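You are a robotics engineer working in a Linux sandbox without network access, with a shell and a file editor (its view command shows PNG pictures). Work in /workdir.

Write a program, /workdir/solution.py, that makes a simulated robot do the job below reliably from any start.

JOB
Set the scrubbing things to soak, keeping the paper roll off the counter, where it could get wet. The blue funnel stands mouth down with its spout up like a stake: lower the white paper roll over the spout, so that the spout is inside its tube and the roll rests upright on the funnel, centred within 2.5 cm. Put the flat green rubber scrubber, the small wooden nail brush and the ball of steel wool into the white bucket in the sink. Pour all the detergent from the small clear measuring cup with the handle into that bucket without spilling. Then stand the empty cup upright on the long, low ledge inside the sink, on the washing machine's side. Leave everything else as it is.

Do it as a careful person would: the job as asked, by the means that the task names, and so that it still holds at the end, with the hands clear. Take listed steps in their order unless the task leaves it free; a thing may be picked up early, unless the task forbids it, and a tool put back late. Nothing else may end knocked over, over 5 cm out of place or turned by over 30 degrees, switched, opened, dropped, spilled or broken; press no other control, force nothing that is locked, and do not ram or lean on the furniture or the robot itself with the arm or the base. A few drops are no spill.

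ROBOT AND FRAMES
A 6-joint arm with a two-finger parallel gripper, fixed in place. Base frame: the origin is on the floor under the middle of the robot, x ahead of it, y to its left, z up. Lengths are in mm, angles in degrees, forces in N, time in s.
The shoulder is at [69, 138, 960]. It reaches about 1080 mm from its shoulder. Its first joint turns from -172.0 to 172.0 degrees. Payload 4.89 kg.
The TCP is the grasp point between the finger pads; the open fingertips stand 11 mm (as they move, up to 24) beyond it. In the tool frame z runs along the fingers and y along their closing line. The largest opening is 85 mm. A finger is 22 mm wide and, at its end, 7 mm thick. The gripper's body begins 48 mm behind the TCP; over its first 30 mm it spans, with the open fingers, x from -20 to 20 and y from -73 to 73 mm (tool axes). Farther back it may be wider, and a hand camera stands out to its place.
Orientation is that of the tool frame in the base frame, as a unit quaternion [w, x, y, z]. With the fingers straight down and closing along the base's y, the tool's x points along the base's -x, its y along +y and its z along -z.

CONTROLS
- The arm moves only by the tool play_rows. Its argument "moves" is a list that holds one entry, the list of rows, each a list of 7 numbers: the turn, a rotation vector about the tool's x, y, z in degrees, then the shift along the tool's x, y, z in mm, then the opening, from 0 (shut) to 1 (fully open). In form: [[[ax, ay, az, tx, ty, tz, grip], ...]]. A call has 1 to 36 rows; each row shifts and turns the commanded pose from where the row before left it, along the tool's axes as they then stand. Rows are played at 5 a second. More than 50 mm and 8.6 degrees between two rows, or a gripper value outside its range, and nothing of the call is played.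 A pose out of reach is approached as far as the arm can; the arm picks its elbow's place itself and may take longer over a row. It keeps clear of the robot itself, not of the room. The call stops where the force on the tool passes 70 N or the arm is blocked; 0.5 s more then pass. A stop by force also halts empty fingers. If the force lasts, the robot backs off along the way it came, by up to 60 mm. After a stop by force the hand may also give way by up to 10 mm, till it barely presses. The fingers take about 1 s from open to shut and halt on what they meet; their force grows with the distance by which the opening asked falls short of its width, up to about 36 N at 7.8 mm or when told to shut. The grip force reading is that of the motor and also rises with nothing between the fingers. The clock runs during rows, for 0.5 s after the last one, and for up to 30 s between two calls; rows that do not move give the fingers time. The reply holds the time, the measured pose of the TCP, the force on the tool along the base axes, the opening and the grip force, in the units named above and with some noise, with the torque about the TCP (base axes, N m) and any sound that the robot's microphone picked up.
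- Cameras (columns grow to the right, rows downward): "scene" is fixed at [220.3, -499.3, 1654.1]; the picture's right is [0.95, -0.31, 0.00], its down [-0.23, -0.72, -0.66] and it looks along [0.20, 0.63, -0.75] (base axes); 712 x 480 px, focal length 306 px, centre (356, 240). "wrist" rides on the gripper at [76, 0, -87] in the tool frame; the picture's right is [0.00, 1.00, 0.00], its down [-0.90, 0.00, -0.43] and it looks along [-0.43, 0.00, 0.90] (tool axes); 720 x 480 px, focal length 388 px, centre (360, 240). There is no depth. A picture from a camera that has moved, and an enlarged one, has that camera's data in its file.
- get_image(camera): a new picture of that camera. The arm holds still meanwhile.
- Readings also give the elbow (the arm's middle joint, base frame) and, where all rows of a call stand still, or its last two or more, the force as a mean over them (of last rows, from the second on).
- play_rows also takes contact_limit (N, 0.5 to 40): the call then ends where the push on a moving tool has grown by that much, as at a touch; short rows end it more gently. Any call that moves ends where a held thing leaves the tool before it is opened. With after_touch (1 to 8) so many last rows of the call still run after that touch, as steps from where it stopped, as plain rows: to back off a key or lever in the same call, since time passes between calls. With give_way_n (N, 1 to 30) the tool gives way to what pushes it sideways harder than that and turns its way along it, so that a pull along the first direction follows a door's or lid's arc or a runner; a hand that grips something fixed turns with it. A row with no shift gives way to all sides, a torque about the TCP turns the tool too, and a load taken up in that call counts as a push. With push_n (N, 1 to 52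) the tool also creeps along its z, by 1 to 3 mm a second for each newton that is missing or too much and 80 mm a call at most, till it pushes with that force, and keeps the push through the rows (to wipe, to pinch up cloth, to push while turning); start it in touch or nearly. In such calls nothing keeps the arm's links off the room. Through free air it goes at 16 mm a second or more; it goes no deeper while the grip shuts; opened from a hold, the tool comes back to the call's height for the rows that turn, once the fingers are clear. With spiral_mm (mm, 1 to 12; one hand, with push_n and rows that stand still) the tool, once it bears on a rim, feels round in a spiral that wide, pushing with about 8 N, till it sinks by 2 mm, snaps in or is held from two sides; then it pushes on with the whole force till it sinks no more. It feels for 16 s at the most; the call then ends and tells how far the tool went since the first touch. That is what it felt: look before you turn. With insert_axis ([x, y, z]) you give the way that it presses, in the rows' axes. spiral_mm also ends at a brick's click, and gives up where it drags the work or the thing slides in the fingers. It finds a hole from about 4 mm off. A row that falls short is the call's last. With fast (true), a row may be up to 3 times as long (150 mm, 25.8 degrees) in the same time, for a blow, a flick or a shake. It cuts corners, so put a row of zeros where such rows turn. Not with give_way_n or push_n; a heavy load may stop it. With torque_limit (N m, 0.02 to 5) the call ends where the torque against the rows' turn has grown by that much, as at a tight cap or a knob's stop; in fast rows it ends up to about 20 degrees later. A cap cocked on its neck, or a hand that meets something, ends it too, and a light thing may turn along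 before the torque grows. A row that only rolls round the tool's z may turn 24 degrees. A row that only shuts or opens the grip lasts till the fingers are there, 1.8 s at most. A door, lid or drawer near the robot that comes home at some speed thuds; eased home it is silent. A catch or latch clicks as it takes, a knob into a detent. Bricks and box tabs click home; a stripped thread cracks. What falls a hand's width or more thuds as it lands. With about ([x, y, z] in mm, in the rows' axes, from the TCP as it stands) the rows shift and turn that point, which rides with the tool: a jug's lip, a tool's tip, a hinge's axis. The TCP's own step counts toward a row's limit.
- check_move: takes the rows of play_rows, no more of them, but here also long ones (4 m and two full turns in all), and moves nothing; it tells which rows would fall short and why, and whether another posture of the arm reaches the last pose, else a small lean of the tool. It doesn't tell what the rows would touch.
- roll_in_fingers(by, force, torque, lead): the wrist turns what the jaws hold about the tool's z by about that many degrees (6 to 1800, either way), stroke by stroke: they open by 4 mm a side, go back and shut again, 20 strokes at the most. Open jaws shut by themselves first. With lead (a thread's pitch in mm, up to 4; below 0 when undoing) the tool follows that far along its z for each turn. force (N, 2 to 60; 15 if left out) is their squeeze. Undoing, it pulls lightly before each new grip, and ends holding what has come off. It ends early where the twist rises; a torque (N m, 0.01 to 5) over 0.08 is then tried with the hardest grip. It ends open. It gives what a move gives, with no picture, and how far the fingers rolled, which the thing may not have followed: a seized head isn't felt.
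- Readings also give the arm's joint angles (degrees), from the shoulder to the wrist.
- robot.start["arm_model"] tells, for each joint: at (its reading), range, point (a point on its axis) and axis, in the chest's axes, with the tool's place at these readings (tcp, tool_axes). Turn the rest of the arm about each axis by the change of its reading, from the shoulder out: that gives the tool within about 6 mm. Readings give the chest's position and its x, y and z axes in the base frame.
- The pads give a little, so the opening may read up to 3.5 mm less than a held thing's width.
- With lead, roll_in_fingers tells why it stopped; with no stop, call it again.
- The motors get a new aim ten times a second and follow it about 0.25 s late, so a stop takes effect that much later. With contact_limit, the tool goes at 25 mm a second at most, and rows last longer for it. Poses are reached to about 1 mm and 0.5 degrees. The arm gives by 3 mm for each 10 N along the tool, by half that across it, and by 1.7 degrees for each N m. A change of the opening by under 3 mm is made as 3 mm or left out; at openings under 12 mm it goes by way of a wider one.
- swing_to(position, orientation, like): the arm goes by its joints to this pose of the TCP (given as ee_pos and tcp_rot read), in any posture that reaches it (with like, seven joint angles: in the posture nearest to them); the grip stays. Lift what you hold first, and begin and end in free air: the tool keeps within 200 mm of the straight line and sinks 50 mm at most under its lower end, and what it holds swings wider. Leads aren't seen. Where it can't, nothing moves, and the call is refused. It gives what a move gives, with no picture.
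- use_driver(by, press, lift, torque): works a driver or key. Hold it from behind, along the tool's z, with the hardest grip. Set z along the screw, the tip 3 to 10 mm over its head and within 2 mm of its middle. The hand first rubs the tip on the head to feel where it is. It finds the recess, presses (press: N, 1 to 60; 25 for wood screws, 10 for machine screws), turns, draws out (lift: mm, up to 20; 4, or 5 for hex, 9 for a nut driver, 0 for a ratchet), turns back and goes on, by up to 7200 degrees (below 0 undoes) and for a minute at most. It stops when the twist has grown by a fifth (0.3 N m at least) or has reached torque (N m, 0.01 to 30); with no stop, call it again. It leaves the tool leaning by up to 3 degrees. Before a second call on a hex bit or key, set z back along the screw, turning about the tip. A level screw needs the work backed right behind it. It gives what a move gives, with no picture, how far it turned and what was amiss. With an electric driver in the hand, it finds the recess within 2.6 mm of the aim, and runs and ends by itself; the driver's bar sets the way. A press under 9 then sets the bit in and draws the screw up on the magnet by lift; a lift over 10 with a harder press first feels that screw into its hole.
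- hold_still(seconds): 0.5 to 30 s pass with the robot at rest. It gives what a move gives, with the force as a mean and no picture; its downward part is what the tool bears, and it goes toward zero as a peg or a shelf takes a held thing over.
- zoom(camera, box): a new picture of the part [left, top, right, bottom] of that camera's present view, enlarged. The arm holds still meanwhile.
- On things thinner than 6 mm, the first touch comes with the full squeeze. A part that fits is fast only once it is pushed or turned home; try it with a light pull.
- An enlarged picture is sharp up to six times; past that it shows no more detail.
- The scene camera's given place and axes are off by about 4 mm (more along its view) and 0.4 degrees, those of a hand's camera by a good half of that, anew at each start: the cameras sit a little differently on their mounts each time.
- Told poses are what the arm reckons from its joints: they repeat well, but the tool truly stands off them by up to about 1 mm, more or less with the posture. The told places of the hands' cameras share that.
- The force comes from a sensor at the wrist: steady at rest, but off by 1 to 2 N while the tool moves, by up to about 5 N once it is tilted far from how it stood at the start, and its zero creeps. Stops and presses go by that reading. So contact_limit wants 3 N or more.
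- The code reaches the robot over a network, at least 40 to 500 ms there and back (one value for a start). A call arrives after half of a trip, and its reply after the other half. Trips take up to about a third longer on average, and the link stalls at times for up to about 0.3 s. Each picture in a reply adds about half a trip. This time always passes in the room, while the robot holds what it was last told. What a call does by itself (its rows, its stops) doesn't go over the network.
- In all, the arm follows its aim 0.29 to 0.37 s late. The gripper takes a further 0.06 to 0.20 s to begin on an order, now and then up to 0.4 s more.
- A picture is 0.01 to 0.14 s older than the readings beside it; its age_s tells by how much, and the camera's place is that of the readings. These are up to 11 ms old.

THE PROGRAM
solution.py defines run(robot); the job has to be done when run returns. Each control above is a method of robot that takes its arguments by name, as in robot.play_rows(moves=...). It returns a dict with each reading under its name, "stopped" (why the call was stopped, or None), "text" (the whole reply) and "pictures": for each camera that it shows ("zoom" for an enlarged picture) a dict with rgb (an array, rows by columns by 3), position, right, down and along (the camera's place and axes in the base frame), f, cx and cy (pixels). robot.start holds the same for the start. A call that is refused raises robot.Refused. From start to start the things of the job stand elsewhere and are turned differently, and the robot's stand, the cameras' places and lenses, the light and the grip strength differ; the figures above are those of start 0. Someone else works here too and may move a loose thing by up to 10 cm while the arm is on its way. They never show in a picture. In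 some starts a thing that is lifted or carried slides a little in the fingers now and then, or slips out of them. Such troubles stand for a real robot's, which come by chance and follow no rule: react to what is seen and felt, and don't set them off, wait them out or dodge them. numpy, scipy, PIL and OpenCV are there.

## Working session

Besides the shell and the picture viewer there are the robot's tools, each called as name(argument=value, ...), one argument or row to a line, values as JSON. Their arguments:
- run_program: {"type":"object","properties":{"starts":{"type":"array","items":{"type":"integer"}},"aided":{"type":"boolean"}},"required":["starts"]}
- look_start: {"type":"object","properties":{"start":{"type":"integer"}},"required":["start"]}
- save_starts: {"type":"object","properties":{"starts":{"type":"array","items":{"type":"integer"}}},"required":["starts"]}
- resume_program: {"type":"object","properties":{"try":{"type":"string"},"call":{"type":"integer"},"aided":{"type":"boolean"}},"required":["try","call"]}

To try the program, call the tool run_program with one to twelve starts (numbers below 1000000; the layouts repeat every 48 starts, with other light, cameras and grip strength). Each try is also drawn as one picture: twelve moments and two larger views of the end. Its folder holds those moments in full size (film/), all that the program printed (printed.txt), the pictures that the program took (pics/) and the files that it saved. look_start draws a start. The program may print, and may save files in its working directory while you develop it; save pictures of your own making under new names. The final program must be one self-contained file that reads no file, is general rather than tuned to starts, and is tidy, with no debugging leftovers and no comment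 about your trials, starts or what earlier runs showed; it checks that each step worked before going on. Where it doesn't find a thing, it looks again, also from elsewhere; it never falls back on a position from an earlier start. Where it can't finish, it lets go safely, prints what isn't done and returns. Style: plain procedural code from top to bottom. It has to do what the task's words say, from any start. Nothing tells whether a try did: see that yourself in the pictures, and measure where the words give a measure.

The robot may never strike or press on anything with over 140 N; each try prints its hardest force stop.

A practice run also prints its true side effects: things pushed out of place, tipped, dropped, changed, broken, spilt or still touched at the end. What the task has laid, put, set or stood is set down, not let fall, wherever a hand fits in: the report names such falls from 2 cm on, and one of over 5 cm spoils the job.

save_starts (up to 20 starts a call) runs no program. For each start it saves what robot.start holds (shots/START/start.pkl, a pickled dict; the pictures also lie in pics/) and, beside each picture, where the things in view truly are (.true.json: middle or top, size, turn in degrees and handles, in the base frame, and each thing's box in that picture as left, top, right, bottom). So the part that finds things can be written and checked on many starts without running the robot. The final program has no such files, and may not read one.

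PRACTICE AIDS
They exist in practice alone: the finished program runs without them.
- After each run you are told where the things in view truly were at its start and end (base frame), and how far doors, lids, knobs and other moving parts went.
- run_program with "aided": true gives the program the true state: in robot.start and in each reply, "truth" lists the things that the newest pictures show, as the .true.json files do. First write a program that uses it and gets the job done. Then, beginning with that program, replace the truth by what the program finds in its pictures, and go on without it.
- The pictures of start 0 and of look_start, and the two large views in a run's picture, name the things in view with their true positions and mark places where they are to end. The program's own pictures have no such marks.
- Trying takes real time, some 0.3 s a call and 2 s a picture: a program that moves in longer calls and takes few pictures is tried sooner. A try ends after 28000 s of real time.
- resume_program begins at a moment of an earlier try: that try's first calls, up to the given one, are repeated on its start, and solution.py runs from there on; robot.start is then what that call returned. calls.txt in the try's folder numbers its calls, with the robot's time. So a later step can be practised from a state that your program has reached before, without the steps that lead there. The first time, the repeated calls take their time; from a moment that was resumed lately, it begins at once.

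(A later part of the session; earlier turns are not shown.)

```bash
cd /workdir && ls . src dev runs && wc -l src/* && cat dev/mk.sh && cat src/10_head.py src/20_arm.py src/30_room.py
```

```text
.:
__pycache__
dev
pics
runs
shots
solution.py
src
start0
tmp

dev:
avg.py
base.py
calib.py
calib2.py
mk.sh
mont.py
off.py
t1.py
t2.py
t3.py
t4.py
t5.py
t6.py
t7.py
t8.py
t9.py
tab.py
vis.py
x_aided.py
x_survey.py
x_t.py

runs:
002_start1
004_start0
005_start0
006_start0
007_start0
008_start0
009_start22
009_start9
010_start11
010_start15
010_start17
010_start20
010_start3
010_start31
010_start32
010_start33
010_start34
010_start4
011_start17
012_start17
013_start0
014_start0
014_start7
015_start7
016_start7
017_start7
018_start0
019_start6
019_start7
019_start8
020_start12
020_start14
020_start2
020_start3
020_start4
020_start5
020_start6
020_start8

src:
10_head.py
20_arm.py
30_room.py
40_move.py
50_see.py
70_handle.py
   89 src/10_head.py
   82 src/20_arm.py
  105 src/30_room.py
  144 src/40_move.py
  234 src/50_see.py
  251 src/70_handle.py
  905 total
#!/bin/bash
# build solution.py from the parts, with an optional test ending
cd /workdir; cat src/[0-9]*.py $1 > solution.py; python3 -m py_compile solution.py && wc -l solution.py
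"""Set the scrubbing things to soak, with the paper roll stood on the funnel.

Lengths are in mm, angles in degrees, forces in N; poses are 4x4 matrices. All places are
in the sink's frame, which is found from the pictures: its origin is on the floor under the
middle of the ledge, x points to the back wall, y away from the washing machine, z up.
"""
from itertools import product
from types import SimpleNamespace

import cv2
import numpy as np
from scipy.ndimage import gaussian_filter, map_coordinates
from scipy.optimize import least_squares
from scipy.spatial.transform import Rotation

X, Y, Z = np.eye(3)
S = SimpleNamespace()                      # what is known about the robot and the room


class Trouble(Exception):
    """A step did not work out."""


# ---------------------------------------------------------------- geometry

def turn(axis, degrees):
    """The pose(s) turned about an axis through the origin."""
    vector = np.radians(degrees)[..., None] * np.asarray(axis, float)
    pose = np.broadcast_to(np.eye(4), vector.shape[:-1] + (4, 4)).copy()
    matrices = Rotation.from_rotvec(vector.reshape(-1, 3)).as_matrix()
    pose[..., :3, :3] = matrices.reshape(vector.shape[:-1] + (3, 3))
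    return pose


def shift(x, y=None, z=None):
    """The pose(s) shifted by a vector, or by its three parts."""
    vector = np.asarray(x, float) if y is None else np.stack(np.broadcast_arrays(x, y, z), -1)
    pose = np.broadcast_to(np.eye(4), vector.shape[:-1] + (4, 4)).copy()
    pose[..., :3, 3] = vector
    return pose


def place(pose):
    return pose[..., :3, 3]


def moved(pose, points):
    """Points (M, 3), given in the frame(s) `pose`, in the outer frame."""
    return np.asarray(points, float) @ np.swapaxes(pose[..., :3, :3], -1, -2) + place(pose)[..., None, :]


def inverse(pose):
    return np.linalg.inv(pose)


def norm(vectors):
    return np.sqrt((np.asarray(vectors) ** 2).sum(-1))


def heading(vector):
    return np.degrees(np.arctan2(vector[..., 1], vector[..., 0]))


def tilt(pose):
    """How far the z axis of the pose(s) is from upright."""
    return np.degrees(np.arccos(np.clip(pose[..., 2, 2], -1, 1)))


def grid(*axes):
    """Every combination of the given values, as one flat array for each axis."""
    return [a.ravel() for a in np.meshgrid(*[np.asarray(a, float) for a in axes], indexing="ij")]


def hand(yaw, lean=0.0, sway=0.0):
    """Fingers down and closing along `yaw`, then leant about that line and swayed across it."""
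    return turn(Z, np.asarray(yaw) - 90) @ turn(Y, 180 - np.asarray(lean)) @ turn(X, sway)


def outline(half_x, half_y, radius, z=0.0, count=48):
    """Points round a rounded oblong, their tangents and their outward directions."""
    a = np.linspace(0, 2 * np.pi, 361)[:-1] + 0.001
    dense = radius * np.c_[np.cos(a), np.sin(a)] + np.sign(np.c_[np.cos(a), np.sin(a)]) * [half_x - radius, half_y - radius]
    dense = np.vstack([dense, dense[:1]])
    way = np.r_[0, np.cumsum(norm(np.diff(dense, axis=0)))]
    at = np.linspace(0, way[-1], count, endpoint=False)
    x, y, a = (np.interp(at, way, part) for part in (*dense.T, np.r_[a, a[0] + 2 * np.pi]))
    return np.c_[x, y, 0 * x + z], np.c_[-np.sin(a), np.cos(a), 0 * a], np.c_[np.cos(a), np.sin(a), 0 * a]


# ---------------------------------------------------------------- the arm

UPPER_ARM, FOREARM, SIDE_STEP, WRIST, HAND = 425.0, 392.0, 134.0, 100.0, 242.0
JOINT_LOW = np.array([-165, -90, 12, -62, 24, -171])
JOINT_HIGH = np.array([165, 108, 158, 268, 142, 171])
OPEN, CAMERA_BALL = 85.0, (80, 0, -97, 22)
MAST = np.array([(-135, -180, -160, -135, -180, 560, 30),    # rods in the frame of the first joint
                 (-120, -130, 570, -95, -160, 595, 88)], float)


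def joints(poses):
    """Elbow-up joint angles for tool poses; NaN where a pose is out of reach."""
    local = inverse(S.arm) @ poses
    x, z = local[..., :3, 0], local[..., :3, 2]
    wrist = place(local) - HAND * z
    with np.errstate(invalid="ignore"):
        pan = np.arctan2(wrist[..., 1], wrist[..., 0]) - np.arcsin(SIDE_STEP / norm(wrist[..., :2]))
        ahead = np.stack([np.cos(pan), np.sin(pan), 0 * pan], -1)
        swing = np.arccos(np.clip((z * np.cross(Z, ahead)).sum(-1), -1, 1))
        pitch = np.arctan2(-(z * ahead).sum(-1), -z[..., 2])
        link = ahead * np.cos(pitch)[..., None] - Z * np.sin(pitch)[..., None]
        out, up = ((wrist - WRIST * link) * ahead).sum(-1), (wrist - WRIST * link)[..., 2]
        elbow = np.arccos((out ** 2 + up ** 2 - UPPER_ARM ** 2 - FOREARM ** 2) / (2 * UPPER_ARM * FOREARM))
        lift = np.arctan2(out, up) - np.arctan2(FOREARM * np.sin(elbow), UPPER_ARM + FOREARM * np.cos(elbow))
        roll = np.arctan2((x * np.cross(link, z)).sum(-1), -(x * link).sum(-1))
        angles = np.degrees(np.stack([pan, lift, elbow, lift + elbow - pitch, swing, roll], -1))
        angles[~((angles > JOINT_LOW) & (angles < JOINT_HIGH)).all(-1)] = np.nan
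    return angles


def reachable(poses):
    return ~np.isnan(joints(poses)[..., 0])


def rod(start, end, radius, count):
    """A row of balls (x, y, z, radius)."""
    return np.c_[np.linspace(start, end, count), np.full(count, radius)]


def tip_reach(opening):
    """How far the fingertips stand beyond the TCP."""
    return np.sqrt(57.0 ** 2 - (opening / 2 - 6) ** 2) - 33


def hand_balls(opening):
    """Balls that fill the hand in the tool's frame, and the room that each would like to have."""
    h, tip = opening / 2, tip_reach(opening)
    pads = [(x, h + y, tip - z, 0.5) for x in (0, 10.5) for y in (0.5, 7) for z in (0.5, 9, 18)]
    pads += [(5, h + 10.5, tip - z, 2.5) for z in (9, 18, 28)] + [(8, h + 4, tip - 28, 3.5)]
    links = [(8, h + 10, tip - 43, 7), (7, h + 26, tip - 48, 8), (5, 40 + 0.63 * h, -43 - 0.42 * h, 8),
             (5, 54 + 0.26 * h, -62 - 0.52 * h, 8), (13, h + 4, tip - 55, 7), (13, 9 + h / 2, -60, 7),
             (0, 24, -80, 20), (0, 48, -72, 12)]
    quarter = np.array(pads + links)
    wish = np.r_[np.full(len(pads), 4.0), np.full(len(links), 10.0)]
    body = np.array([(0, 0, -67, 20), (0, 0, -122, 42), (0, 0, -155, 41), CAMERA_BALL,
                     (52, 0, -115, 12), (-44, 0, -100, 27)])
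    balls = np.vstack([quarter * [sx, sy, 1, 1] for sx in (1, -1) for sy in (1, -1)] + [body])
    balls, first = np.unique(balls, axis=0, return_index=True)
    return balls, np.r_[np.tile(wish, 4), np.full(len(body), 14.0)][first]


LINK_BALLS = (np.vstack([rod((0, 138, 200), (0, 138, 425), 58, 4), rod((0, 10, 425), (0, 150, 425), 64, 3)]),
              rod((0, 7, 60), (0, 7, 392), 42, 11),
              np.vstack([rod((0, -20, 0), (0, 134, 0), 43, 7), rod((-24, 134, 0), (100, 134, 0), 43, 5)]),
              rod((0, 0, -268), (0, 0, -185), 42, 4))
FOREARM_BALLS = slice(len(LINK_BALLS[0]), len(LINK_BALLS[0]) + len(LINK_BALLS[1]))


def robot_balls(poses, opening, load):
    """Centres (N, M, 3), radii and wished-for room of balls that fill the arm, hand and load."""
    q = joints(poses)
    upper = S.arm @ turn(Z, q[:, 0]) @ turn(Y, q[:, 1])
    fore = upper @ shift(0, 0, UPPER_ARM) @ turn(Y, q[:, 2])
    wrist = fore @ shift(0, 0, FOREARM) @ turn(Y, -q[:, 3])
    parts = [(pose, balls, np.full(len(balls), 20.0)) for pose, balls in zip((upper, fore, wrist, poses), LINK_BALLS)]
    parts.append((poses, *hand_balls(opening)))
    if load is not None:
        parts.append((poses, load, np.full(len(load), 5.0)))
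    centres = np.concatenate([moved(pose, balls[:, :3]) for pose, balls, _ in parts], 1)
    return centres, np.concatenate([b[:, 3] for _, b, _ in parts]), np.concatenate([w for _, _, w in parts])


# ---------------------------------------------------------------- the room and the things

COUNTER, SINK_RIM, LEDGE, SINK_FLOOR, BUCKET_FLOOR, BUCKET_RIM = 914.0, 928.0, 828.0, 622.0, 627.0, 878.0
SINK_MIDDLE = np.array([74.0, 236.3])
ROLL_RADIUS, TUBE_RADIUS, ROLL_HEIGHT = 56.0, 20.3, 230.0
FUNNEL_RADIUS, FUNNEL_HEIGHT = 57.5, 125.0
CUP_HEIGHT, CUP_MOUTH, CUP_FOOT = 86.0, (36.5, 22.5), (32.0, 19.5)
SEAT, POUR_ANGLE = 969.0, 120.0            # where the roll rests on the funnel; how far the cup is tipped
SQUEEZED = {"roll": 31.0, "scrubber": 60.0, "brush": 35.0, "wool": 42.0, "cup": 40.0}   # in the grip
FAR = 3000.0
FIXED_BOXES = np.array([                                     # x, y and z from and to
    (-251, -160, -224, FAR, 0, COUNTER), (-209, -162, -55, 528, 0, SINK_RIM),       # front of the sink
    (-251, FAR, -224, -45, 0, COUNTER), (-251, FAR, 515, FAR, 0, COUNTER),          # counter beside it
    (220, 353, 140, 510, 0, SINK_RIM), (305, 353, -45, 510, 0, SINK_RIM),           # tap deck and back rim
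    (340, FAR, -224, FAR, 0, COUNTER), (195, FAR, -224, 150, 0, LEDGE + 3),
    (-251, FAR, -224, 35, 0, LEDGE), (-251, FAR, -224, FAR, 0, SINK_FLOOR),
    (380, FAR, -224, FAR, 0, 1016), (-251, FAR, 688, FAR, 0, 1016),                 # splashbacks
    (400, FAR, -FAR, FAR, 0, FAR), (-FAR, FAR, 708, FAR, 0, FAR),                   # walls
    (33, 95, 673, FAR, 1186, 1246), (24, 104, 698, FAR, 1105, 1240),                # night light and outlet
    (-700, -120, 672, FAR, 1220, FAR),                                              # picture frame
    (-700, FAR, -FAR, -254, 0, 940), (-80, FAR, -FAR, -258, 0, 1105),               # washing machine
    (250, 305, 256, 420, 0, 945)], float)                                           # base of the tap
FIXED_RODS = np.array([                                      # two ends and a radius
    (276, 339, 945, 270, 335, 1008, 16), (270, 335, 1008, 240, 314, 1036, 16),      # spout
    (240, 314, 1036, 180, 274, 1040, 16), (180, 274, 1040, 148, 251, 1014, 18),
    (276, 390, 945, 276, 390, 968, 25), (273, 392, 993, 273, 450, 996, 10),         # tap handles
    (277, 288, 945, 277, 288, 968, 25), (277, 286, 993, 282, 224, 996, 10),
    (162, 19, 830, 162, 19, 935, 22), (190, 19, 830, 190, 19, 935, 22),             # soap bottles
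    (176, 19, 935, 170, 19, 975, 24), (251, 53, 830, 246, 53, 968, 36)], float)
HANDLE_LINE = np.array([(0, -144, 870), (118, -144, 884), (180, -92, 889), (184, 0, 890),
                        (180, 92, 889), (118, 144, 884), (0, 144, 870)], float)     # the bucket's handle

# Each loose thing as a stack of slabs in its own frame (origin under its middle):
# half length, half width, corner radius, bottom, top.
SLABS = {"roll": [(56, 56, 56, 0, ROLL_HEIGHT)],
         "funnel": [(57.5, 57.5, 57.5, 0, 30), (38, 38, 38, 30, 55), (12, 12, 12, 55, FUNNEL_HEIGHT)],
         "scrubber": [(46, 33, 28, 0, 14)],
         "brush": [(47.5, 18, 10, 0, 34)],
         "wool": [(37, 37, 37, 0, 35)],
         "cup": [(34.5, 21.3, 20, 0, 43), (36.5, 22.5, 21, 43, CUP_HEIGHT)],
         "unseen": [(320, 90, 10, 0, ROLL_HEIGHT)]}          # where the roll may be until it is found


def meet(*distances):
    """Distance to the common part of solids whose faces are square to one another."""
    outside = np.sqrt(sum(np.maximum(d, 0) ** 2 for d in distances))
    return outside + np.minimum(np.maximum.reduce(distances), 0)


def rounded(x, y, half_x, half_y, radius):
    return meet(abs(x) - half_x + radius, abs(y) - half_y + radius) - radius


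def rod_distance(points, start, end, radius):
    span = end - start
    along = np.clip((points - start) @ span / (span @ span), 0, 1)
    return norm(points - start - along[:, None] * span) - radius


def room_distance(points, without=()):
    """Distance from points (M, 3) to the nearest surface; below zero inside something."""
    x, y, z = points.T
    side = abs(y - SINK_MIDDLE[1]) + 0.0004 * (x - SINK_MIDDLE[0]) ** 2
    best = meet(np.maximum(275.5 - 0.09 * np.maximum(911 - z, 0) - side, side - 312), abs(x - 72) - 281, z - SINK_RIM)
    for x0, x1, y0, y1, _, z1 in FIXED_BOXES[FIXED_BOXES[:, 4] == 0]:
        best = np.minimum(best, meet(np.maximum(x0 - x, x - x1), np.maximum(y0 - y, y - y1), z - z1))
    for x0, x1, y0, y1, z0, z1 in FIXED_BOXES[FIXED_BOXES[:, 4] > 0]:
        best = np.minimum(best, meet(np.maximum(x0 - x, x - x1), y0 - y, np.maximum(z0 - z, z - z1)))
    for row in MAST:
        best = np.minimum(best, rod_distance(points, *moved(S.arm, row[:6].reshape(2, 3)), row[6]))
    low = np.flatnonzero(z < 1140)
    rods = [(r[:3], r[3:6], r[6]) for r in FIXED_RODS]
    if "bucket" in S.things:
        line = moved(S.things["bucket"], HANDLE_LINE)
        rods += [(a, b, 15) for a, b in zip(line, line[1:])]
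        u, v, w = moved(inverse(S.things["bucket"]), points[low]).T
        rise = np.clip((w - BUCKET_FLOOR) / (BUCKET_RIM - BUCKET_FLOOR), 0, 1)
        wall = rounded(u, v, 137 + 42 * rise, 101 + 21 * rise, 50 + 48 * rise)
        shell = np.minimum(meet(abs(wall) - 5, w - BUCKET_RIM - 2), meet(wall, w - BUCKET_FLOOR))
        best[low] = np.minimum(best[low], shell)
    best[low] = np.minimum.reduce([best[low]] + [rod_distance(points[low], *r) for r in rods])
    for name in SLABS.keys() & S.things.keys() - set(without):
        u, v, w = moved(inverse(S.things[name]), points).T
        for half_x, half_y, radius, bottom, top in SLABS[name]:
            best = np.minimum(best, meet(rounded(u, v, half_x, half_y, radius), np.maximum(bottom - w, w - top)))
    return best


def crowding(poses, opening, load=None, without=(), spare=0.0):
    """For tool poses of any shape: the least gap to the room, and a cost for too little room."""
    flat = poses.reshape(-1, 4, 4)
    gap, cost = np.full(len(flat), -FAR), np.full(len(flat), np.inf)
    usable = np.flatnonzero(reachable(flat))
    for first in range(0, len(usable), 200):
        part = usable[first:first + 200]
        centres, radii, wish = robot_balls(flat[part], opening, load)
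        gaps = room_distance(centres.reshape(-1, 3), without).reshape(len(part), -1) - radii
        lens = moved(flat[part], [CAMERA_BALL[:3]])
        gaps[:, FOREARM_BALLS] = np.minimum(gaps[:, FOREARM_BALLS], norm(centres[:, FOREARM_BALLS] - lens) - 75)
        gap[part] = gaps.min(1)
        want = np.maximum(1 - gaps / (wish + spare), 0) ** 2
        cost[part] = 10 * want.max(1) + 0.2 * want.sum(1)
    return gap.reshape(poses.shape[:-2]), cost.reshape(poses.shape[:-2])
```

```bash
cd /workdir && cat src/40_move.py src/50_see.py
```

```text
# ---------------------------------------------------------------- moving

BRISK, CAREFUL, GENTLE = (45.0, 8.0), (28.0, 6.0), (12.0, 4.0)      # mm and degrees for each row
HUBS = np.array(list(product((-40, -170), (240, 80, 400), (1080, 1180, 1290))), float)


def note(reply):
    """Keep the readings of a reply."""
    w, x, y, z = reply["tcp_rot"]
    pose = shift(reply["ee_pos"])
    pose[:3, :3] = Rotation.from_quat([x, y, z, w]).as_matrix()
    S.pose = inverse(S.sink) @ pose
    S.width, S.force = reply["gripper_width"], np.array(reply["force"])
    return reply


def between(start, end, shares, laps=0):
    """Poses on the straight way. The turn about the vertical, with `laps` full turns added,
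    is kept apart from the rest, so that a held thing which is upright at both ends stays so."""
    shares = np.asarray(shares, float)
    _, _, z, w = Rotation.from_matrix(end[:3, :3] @ start[:3, :3].T).as_quat(canonical=True)
    yaw = 2 * np.degrees(np.arctan2(z, w))
    rest = Rotation.from_matrix((turn(Z, -yaw) @ end)[:3, :3] @ start[:3, :3].T).as_rotvec()
    poses = turn(Z, (yaw + 360 * laps) * shares) @ turn(rest, np.degrees(shares)) @ start
    poses[:, :3, 3] = place(start) + shares[:, None] * (place(end) - place(start))
    return poses


def steps(path):
    """The shift and the turn from each pose of a path to the next, in the tool's own axes."""
    relative = inverse(path[:-1]) @ path[1:]
    return place(relative), np.degrees(Rotation.from_matrix(relative[:, :3, :3]).as_rotvec())


def leg(start, end, laps=0):
    """The straight way as a path of closely spaced poses."""
    shifts, turns = steps(between(start, end, np.linspace(0, 1, 9), laps))
    count = int(max(norm(shifts).sum() / 12, norm(turns).sum() / 4)) + 2
    return between(start, end, np.linspace(0, 1, count), laps)


def timed(path, pace):
    """Poses along a path, one for each row, that start and stop softly."""
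    shifts, turns = steps(path)
    work = np.r_[0, np.cumsum(np.maximum(norm(shifts) / pace[0], norm(turns) / pace[1]) + 1e-6)]
    for count in range(2, 1000):
        speed = np.minimum(np.minimum(np.arange(count) + 1, count - np.arange(count)) / 3, 1)
        if speed.sum() >= work[-1]:
            break
    index = np.interp(np.cumsum(speed) / speed.sum() * work[-1], work, np.arange(len(path)))
    whole = np.minimum(index.astype(int), len(path) - 2)
    return np.array([between(path[i], path[i + 1], [share])[0] for i, share in zip(whole, index - whole)])


def play(poses, **options):
    """One call that takes the tool through these poses."""
    shifts, turns = steps(np.concatenate([S.pose[None], poses]))
    rows = np.c_[turns, shifts, np.full(len(poses), S.opening / OPEN)]
    return note(S.robot.play_rows(moves=[rows.tolist()], **options))


def follow(paths, pace):
    """Play paths one after the other, in as few calls as they fit into."""
    calls = [[]]
    for path in paths:
        pieces = min(len(timed(path, pace)) // 30 + 1, len(path) - 1)
        cuts = np.linspace(0, len(path) - 1, pieces + 1).round().astype(int)
        for a, b in zip(cuts, cuts[1:]):
            poses = list(timed(path[a:b + 1], pace))
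            if len(calls[-1]) + len(poses) > 35:
                calls.append([])
            calls[-1] += poses
    for poses in calls:
        reply = play(np.array(poses + poses[-1:]))
        if reply["stopped"] or norm(place(S.pose) - place(poses[-1])) > 12:
            raise Trouble("a move was cut short: %s" % (reply["stopped"] or "the arm did not get there"))


def glide(goal, pace=CAREFUL):
    """Move straight to a pose."""
    follow([leg(S.pose, goal)], pace)


def feel(goal, limit=4.0, step=4.0):
    """Move slowly and straight to a pose, or until something is touched. True at a touch."""
    while True:
        count = int(norm(place(goal) - place(S.pose)) / step) + 1
        if play(between(S.pose, goal, np.arange(1, count + 1) / count)[:36], contact_limit=limit)["stopped"]:
            return True
        if count <= 36:
            return False


def set_opening(opening):
    S.opening = float(np.clip(opening, 0, OPEN))
    note(S.robot.play_rows(moves=[[[0, 0, 0, 0, 0, 0, S.opening / OPEN]]]))
    return S.width


def pause(seconds):
    return note(S.robot.hold_still(seconds=seconds))


def unbroken(paths):
    """Whether the arm can follow each path (..., N, 4, 4) without a jump of a joint."""
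    with np.errstate(invalid="ignore"):
        return (abs(np.diff(joints(paths), axis=-2)) < 60).all((-1, -2))


def route(start, goal, opening, load=None, without=()):
    """A short way with room around it, as a list of paths; None if there is none."""
    p, q = place(start), place(goal)
    corners = [(p, q)] + [(np.r_[p[:2], max(p[2], z)], np.r_[q[:2], max(q[2], z)]) for z in (1050, 1130, 1220, 1300)]
    corners += [(p + a * (hub - p), q + b * (hub - q)) for hub in HUBS for a, b in product((0, 0.4, 1), repeat=2) if a or b]
    corners.sort(key=lambda c: norm(c[0] - p) + norm(c[1] - c[0]) + norm(q - c[1]))
    spin = np.nan_to_num(joints(goal)[5] - joints(start)[5])
    laps = min((0, 1, -1), key=lambda n: abs(np.unwrap(
        heading(between(start, goal, np.linspace(0, 1, 40), n)[:, :3, 1]), period=360)[[0, -1]] @ [-1, 1] + spin))
    end_gap, end_cost = crowding(np.array([start, goal]), opening, load, without, spare=15)
    end_gap, end_cost = end_gap[np.isfinite(end_cost)].min(initial=FAR), end_cost[np.isfinite(end_cost)].max(initial=0)
    best, best_cost = None, np.inf
    for a, b in corners:
        stops = [start, shift(a - p) @ start, shift(b - q) @ goal, goal]
        paths = [leg(stops[0], stops[1]), leg(stops[1], stops[2], laps), leg(stops[2], stops[3])]
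        way = np.concatenate(paths)
        if not unbroken(way[reachable(way).argmax() if reachable(way)[:6].any() else 0:]):
            continue
        gap, cost = crowding(way[reachable(way)], opening, load, without, spare=15)
        if gap.min() >= min(8, end_gap - 1) and cost.max() + 0.01 * len(way) < best_cost:
            best, best_cost = [path for path in paths if norm((path[-1] - path[0]).ravel()) > 0.01], cost.max() + 0.01 * len(way)
            if cost.max() <= end_cost + 0.05:
                break
    return best


def travel(goal, pace=BRISK):
    """Move to a pose by a way that is clear of the room."""
    paths = route(S.pose, goal, max(S.width, S.opening), S.load)
    if paths is None:
        raise Trouble("no clear way")
    if paths:
        follow(paths, pace)


# ---------------------------------------------------------------- seeing

def camera(picture, on_wrist):
    """A picture with its colour cast taken out and its camera's pose in the sink's frame."""
    pose = shift(picture["position"])
    pose[:3, :3] = Rotation.from_matrix(np.array([picture[k] for k in ("right", "down", "along")]).T).as_matrix()
    rgb = picture["rgb"].astype(np.float32)
    sample = rgb[::4, ::4].reshape(-1, 3) + 1
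    greyish = sample[(sample.min(1) > 40) & (sample.max(1) < 250) & (sample.max(1) < 1.45 * sample.min(1))]
    if len(greyish) > 200:
        rgb /= np.median(greyish / greyish.mean(1, keepdims=True), 0)
    return SimpleNamespace(pose=inverse(S.sink) @ pose @ (S.lens if on_wrist else np.eye(4)), on_wrist=on_wrist,
                           f=picture["f"], centre=np.array([picture["cx"], picture["cy"]]), rgb=rgb,
                           light=np.log(rgb.mean(2) + 15))


def slopes(camera_pose, points):
    """Where points appear for a focal length of one: right and down from the camera's axis."""
    local = moved(inverse(camera_pose), points)
    return local[..., :2] / np.maximum(local[..., 2:], 1e-3)


def project(cam, points):
    return cam.centre + cam.f * slopes(cam.pose, points)


def behind_fingers(slope):
    return (slope[..., 1] > 0.11) & (abs(slope[..., 0]) > 0.3)


def in_view(cam, points):
    pixels = project(cam, points)
    inside = ((pixels > 2) & (pixels < np.array(cam.rgb.shape[1::-1]) - 2)).all(-1)
    return inside & ~(cam.on_wrist & behind_fingers(slopes(cam.pose, points)))


def sample(image, pixels):
    return map_coordinates(image, [pixels[..., 1] - 0.5, pixels[..., 0] - 0.5], order=1, mode="nearest")


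def snap(name="wrist", around=None):
    """A new picture; with `around` (points), enlarged to the part that shows them."""
    if around is not None:
        whole = S.cameras[name]
        size = np.array(whole.rgb.shape[1::-1])
        pixels = whole.centre + whole.f * slopes(S.pose @ S.mount if whole.on_wrist else whole.pose, around)
        half = size / 2 * np.clip((np.ptp(pixels, axis=0) / size).max(), 1 / 5, 1)
        middle = np.clip((pixels.min(0) + pixels.max(0)) / 2, half, size - half)
        if half[0] < 0.45 * size[0]:
            box = np.r_[middle - half, middle + half].round().astype(int).tolist()
            return camera(S.robot.zoom(camera=name, box=box)["pictures"]["zoom"], name == "wrist")
    return camera(S.robot.get_image(camera=name)["pictures"][name], name == "wrist")


def top_view(cam, z, low, high, step):
    """The picture laid flat on the level z: colours, places, and which of them are in view."""
    xs, ys = np.arange(low[0], high[0], step), np.arange(low[1], high[1], step)
    points = np.stack(np.broadcast_arrays(xs[:, None], ys[None, :], z), -1)
    pixels = (project(cam, points) - 0.5).clip(-1e4, 1e4).astype(np.float32)
    pixels_per_step = step * cam.f / norm(points.mean((0, 1)) - place(cam.pose))
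    smooth = cv2.GaussianBlur(cam.rgb, (0, 0), max(0.4 * pixels_per_step, 0.5))
    flat = cv2.remap(smooth, pixels[..., 0], pixels[..., 1], cv2.INTER_LINEAR, borderMode=cv2.BORDER_REPLICATE)
    return flat, points, in_view(cam, points)


def edge_normals(cam, points, tangents, outward):
    """For points on edges: their pixels and the directions square to the edges in the picture."""
    pixels = project(cam, points)
    normals = (project(cam, points + 0.01 * tangents) - pixels)[:, ::-1] * [1, -1]
    normals *= np.where(((project(cam, points + 0.01 * outward) - pixels) * normals).sum(1) < 0, -1, 1)[:, None]
    return pixels, normals / np.maximum(norm(normals), 1e-12)[:, None]


def fit_edges(cam, image, model, spread, reaches, least_step, masked=True):
    """Fit a model to the steps of `image`. model(x) gives edge points, their tangents and the
    directions in which the image rises across them; x starts at zero and is expected within
    `spread`. Returns x and the share of the points in view that lie on such a step."""
    x = np.zeros(len(spread))
    for reach in reaches:                                    # mm to either side of the edge
        points, tangents, rising = model(x)
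        pixels, normals = edge_normals(cam, points, tangents, rising)
        scale = cam.f / norm(points.mean(0) - place(cam.pose))
        blur = max(0.7, 0.1 * reach * scale)
        offsets = np.arange(-reach * scale, reach * scale + 0.1, blur / 3)
        probes = pixels[:, None] + offsets[:, None] * normals[:, None]
        smooth = gaussian_filter(image, blur)
        rise = sample(smooth, probes + blur * normals[:, None]) - sample(smooth, probes - blur * normals[:, None])
        targets = probes[np.arange(len(points)), rise.argmax(1)]
        seen = in_view(cam, points) | (not masked)
        found = seen & (rise.max(1) > least_step)

        def misses(v):
            return ((project(cam, model(v)[0]) - targets) * normals).sum(1) / blur

        def residuals(v):                                    # stray edges count less the farther off they are
            miss = misses(v)[found]
            return np.r_[np.sign(miss) * np.sqrt(np.log1p(miss ** 2)), v / spread]

        x = least_squares(residuals, x, x_scale=spread).x
    return x, (found & (abs(misses(x)) < 2)).sum() / max(seen.sum(), 0.3 * len(seen))


def nudge(x):
    """The pose that shifts by x[0], x[1] and turns by x[2] about the vertical."""
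    return shift(x[0], x[1], 0) @ turn(Z, x[2])


def placed(pose, points, *directions):
    return (moved(pose, points), *[d @ pose[:3, :3].T for d in directions])


def finger_edges():
    """The outline of the open finger pads as the wrist camera sees it, in the tool's frame."""
    lines = [((9.8, 43.3, 9.7), (9.8, 48.4, 9.7), Z), ((6.8, 41.8, 9.7), (-5.8, 41.8, 9.7), -Y),
             ((-9.8, 42.1, 4.7), (-9.8, 42.1, -23.5), -Y), ((9.8, 49.9, 8.2), (9.8, 49.9, 3.7), Y),
             ((-9.8, 42.5, -26.5), (-9.8, 44.8, -26.5), -Z)]
    rows = [np.array([point, np.subtract(b, a), out]) * [1, side, 1]
            for a, b, out in lines for side in (1, -1) for point in np.linspace(a, b, 6)]
    return np.swapaxes(rows, 0, 1)


def calibrate(cam):
    """Correct the wrist camera's place on its mount by where the open fingers appear."""
    edges = placed(inverse(cam.pose) @ S.pose, *finger_edges())
    own = SimpleNamespace(**{**vars(cam), "pose": np.eye(4)})
    pixels, normals = edge_normals(own, *edges)
    offsets = np.stack(grid(np.arange(-7, 7.1, 0.4), np.arange(-7, 7.1, 0.4), np.arange(-9, 9.1, 1.5)), 1)
    pixels = project(own, edges[0] + offsets[:, None])
    rise = sample(cam.light, pixels + 1.5 * normals) - sample(cam.light, pixels - 1.5 * normals)
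    rough = shift(offsets[rise.clip(-0.3, 0.5).sum(1).argmax()])

    def error(x):
        return rough @ shift(x[:3]) @ turn(X, x[3]) @ turn(Y, x[4]) @ turn(Z, x[5])

    x, share = fit_edges(own, cam.light, lambda x: placed(error(x), *edges), np.repeat([3, 0.12], 3), (1.2, 0.7), 0.08, False)
    if share > 0.6:
        S.lens, cam.pose = S.lens @ inverse(error(x)), cam.pose @ inverse(error(x))
    S.mount = inverse(S.pose) @ cam.pose
    return share > 0.6


def sink_edges():
    """Edges of the sink's white rim: points, tangents and the directions toward the rim."""
    rows = []
    for x in np.linspace(-190, 330, 36):
        half, slope = 311.5 - 0.0004 * (x - SINK_MIDDLE[0]) ** 2, -0.0008 * (x - SINK_MIDDLE[0])
        rows += [[(x, SINK_MIDDLE[1] + s * half, 926), (1, s * slope, 0), -s * Y] for s in (1, -1) if x < 230 or s < 0]
    for y in np.linspace(0, 470, 24):
        rows += [[(-205.3 - 0.0095 * y, y, 926), Y, X], [(-165 - 0.0055 * y, y, 926), Y, -X], [(353, y, 926), Y, -X]]
    return np.swapaxes(np.array(rows, float), 0, 1)


def move_sink(correction, cams):
    """Take the sink to stand at `correction` in the frame used so far."""
    back = inverse(correction)
    S.sink, S.arm, S.pose = S.sink @ correction, back @ S.arm, back @ S.pose
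    for cam in cams:
        cam.pose = back @ cam.pose


def search_sink(cams):
    """Find the sink anywhere before the robot by the outline of its rim."""
    step, field = 5.0, 0
    for cam in cams:
        flat, points, seen = top_view(cam, 926, place(S.arm)[:2] - 1400, place(S.arm)[:2] + 1400, step)
        slope = np.stack(np.gradient(gaussian_filter(np.log(flat.mean(2) + 15), 1.0)), -1)
        field = field + slope / (norm(slope)[..., None] + 0.03) * cv2.erode(seen.astype(np.uint8), np.ones((5, 5)))[..., None]
    best, edges = (-np.inf, None), sink_edges()
    for yaw in np.arange(-180, 180, 2.0):
        rim, _, inward = placed(turn(Z, yaw), *edges)
        middle = moved(turn(Z, yaw), [[620, -240, 0]])[0] + place(S.arm)
        corner = ((middle[:2] - points[0, 0, :2]) / step).astype(int) - 60
        cells = (rim[:, :2] / step).round().astype(int) + corner
        if cells.min() < 0 or cells.max() + 120 > len(points):
            continue
        score = sum(field[i:i + 120, j:j + 120] @ d[:2] for (i, j), d in zip(cells, inward))
        i, j = np.unravel_index(score.argmax(), score.shape)
        if score[i, j] > best[0]:
            best = score[i, j], nudge([*(points[0, 0, :2] + step * (corner + [i, j])), yaw])
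    move_sink(best[1], cams)
    return best[0] / len(edges[0])


def refine_sink(cam):
    edges = sink_edges()
    x, share = fit_edges(cam, cam.light, lambda x: placed(nudge(x), *edges), np.array([10, 10, 2.0]), (14, 7, 4), 0.03)
    if share > 0.45:
        move_sink(nudge(x), [cam, S.cameras["scene"]])
    return share


def view_poses(points, eyes):
    """Tool poses that put the wrist camera at one of `eyes` and show `points`, the best first."""
    yaw, lean, sway = grid(np.arange(0, 360, 15), np.arange(-60, 21, 10), (-20, 0, 20))
    turns, eyes = hand(yaw, lean, sway), np.asarray(eyes, float)
    slope = slopes(shift(eyes[:, None] - place(turns @ S.mount)) @ turns @ S.mount, points)
    missed = 1 - ((abs(slope) < [0.85, 0.56]).all(-1) & ~behind_fingers(abs(slope) * [1.1, 0] + slope * [0, 1] + [0, 0.02])).mean(-1)
    poses = shift(eyes[:, None] - place(turns @ S.mount)) @ turns
    way = abs(joints(poses) - np.nan_to_num(joints(S.pose))).max(-1)
    cost = np.nan_to_num(10 * missed + way / 200 + 0.4 * np.arange(len(eyes))[:, None], nan=np.inf).ravel()
    order = np.argsort(cost)[:400]
    poses = poses.reshape(-1, 4, 4)[order]
    gap, crowded = crowding(poses, OPEN, spare=20)
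    return poses[[i for i in np.argsort(cost[order] + crowded) if gap[i] > 15]]


def look_at(points, eyes, enlarged=False):
    """Bring the wrist camera to where it shows `points` and take a picture."""
    for pose in view_poses(points, eyes)[:8]:
        paths = route(S.pose, pose, OPEN)
        if paths is not None:
            if paths:
                follow(paths, BRISK)
            return snap(around=points if enlarged else None)
    raise Trouble("no place to look from")


def patch(low, high, z):
    return np.stack(grid(np.linspace(low[0], high[0], 5), np.linspace(low[1], high[1], 5), [z]), 1)


def get_bearings(robot):
    """Calibrate the wrist camera and find the sink."""
    start = robot.start
    S.robot, S.sink, S.lens, S.opening, S.load = robot, np.eye(4), np.eye(4), OPEN, None
    S.arm = shift(start["chest position"] + np.array(start["arm_model"]["point"][0]) @ np.array(start["chest axes"]))
    S.arm[:3, :3] = np.array(start["chest axes"]).T
    S.things = {"unseen": shift(60, -150, COUNTER)}
    note(start)
    S.cameras = {name: camera(start["pictures"][name], name == "wrist") for name in ("scene", "wrist")}
    calibrate(S.cameras["wrist"])
    return search_sink(list(S.cameras.values()))
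```

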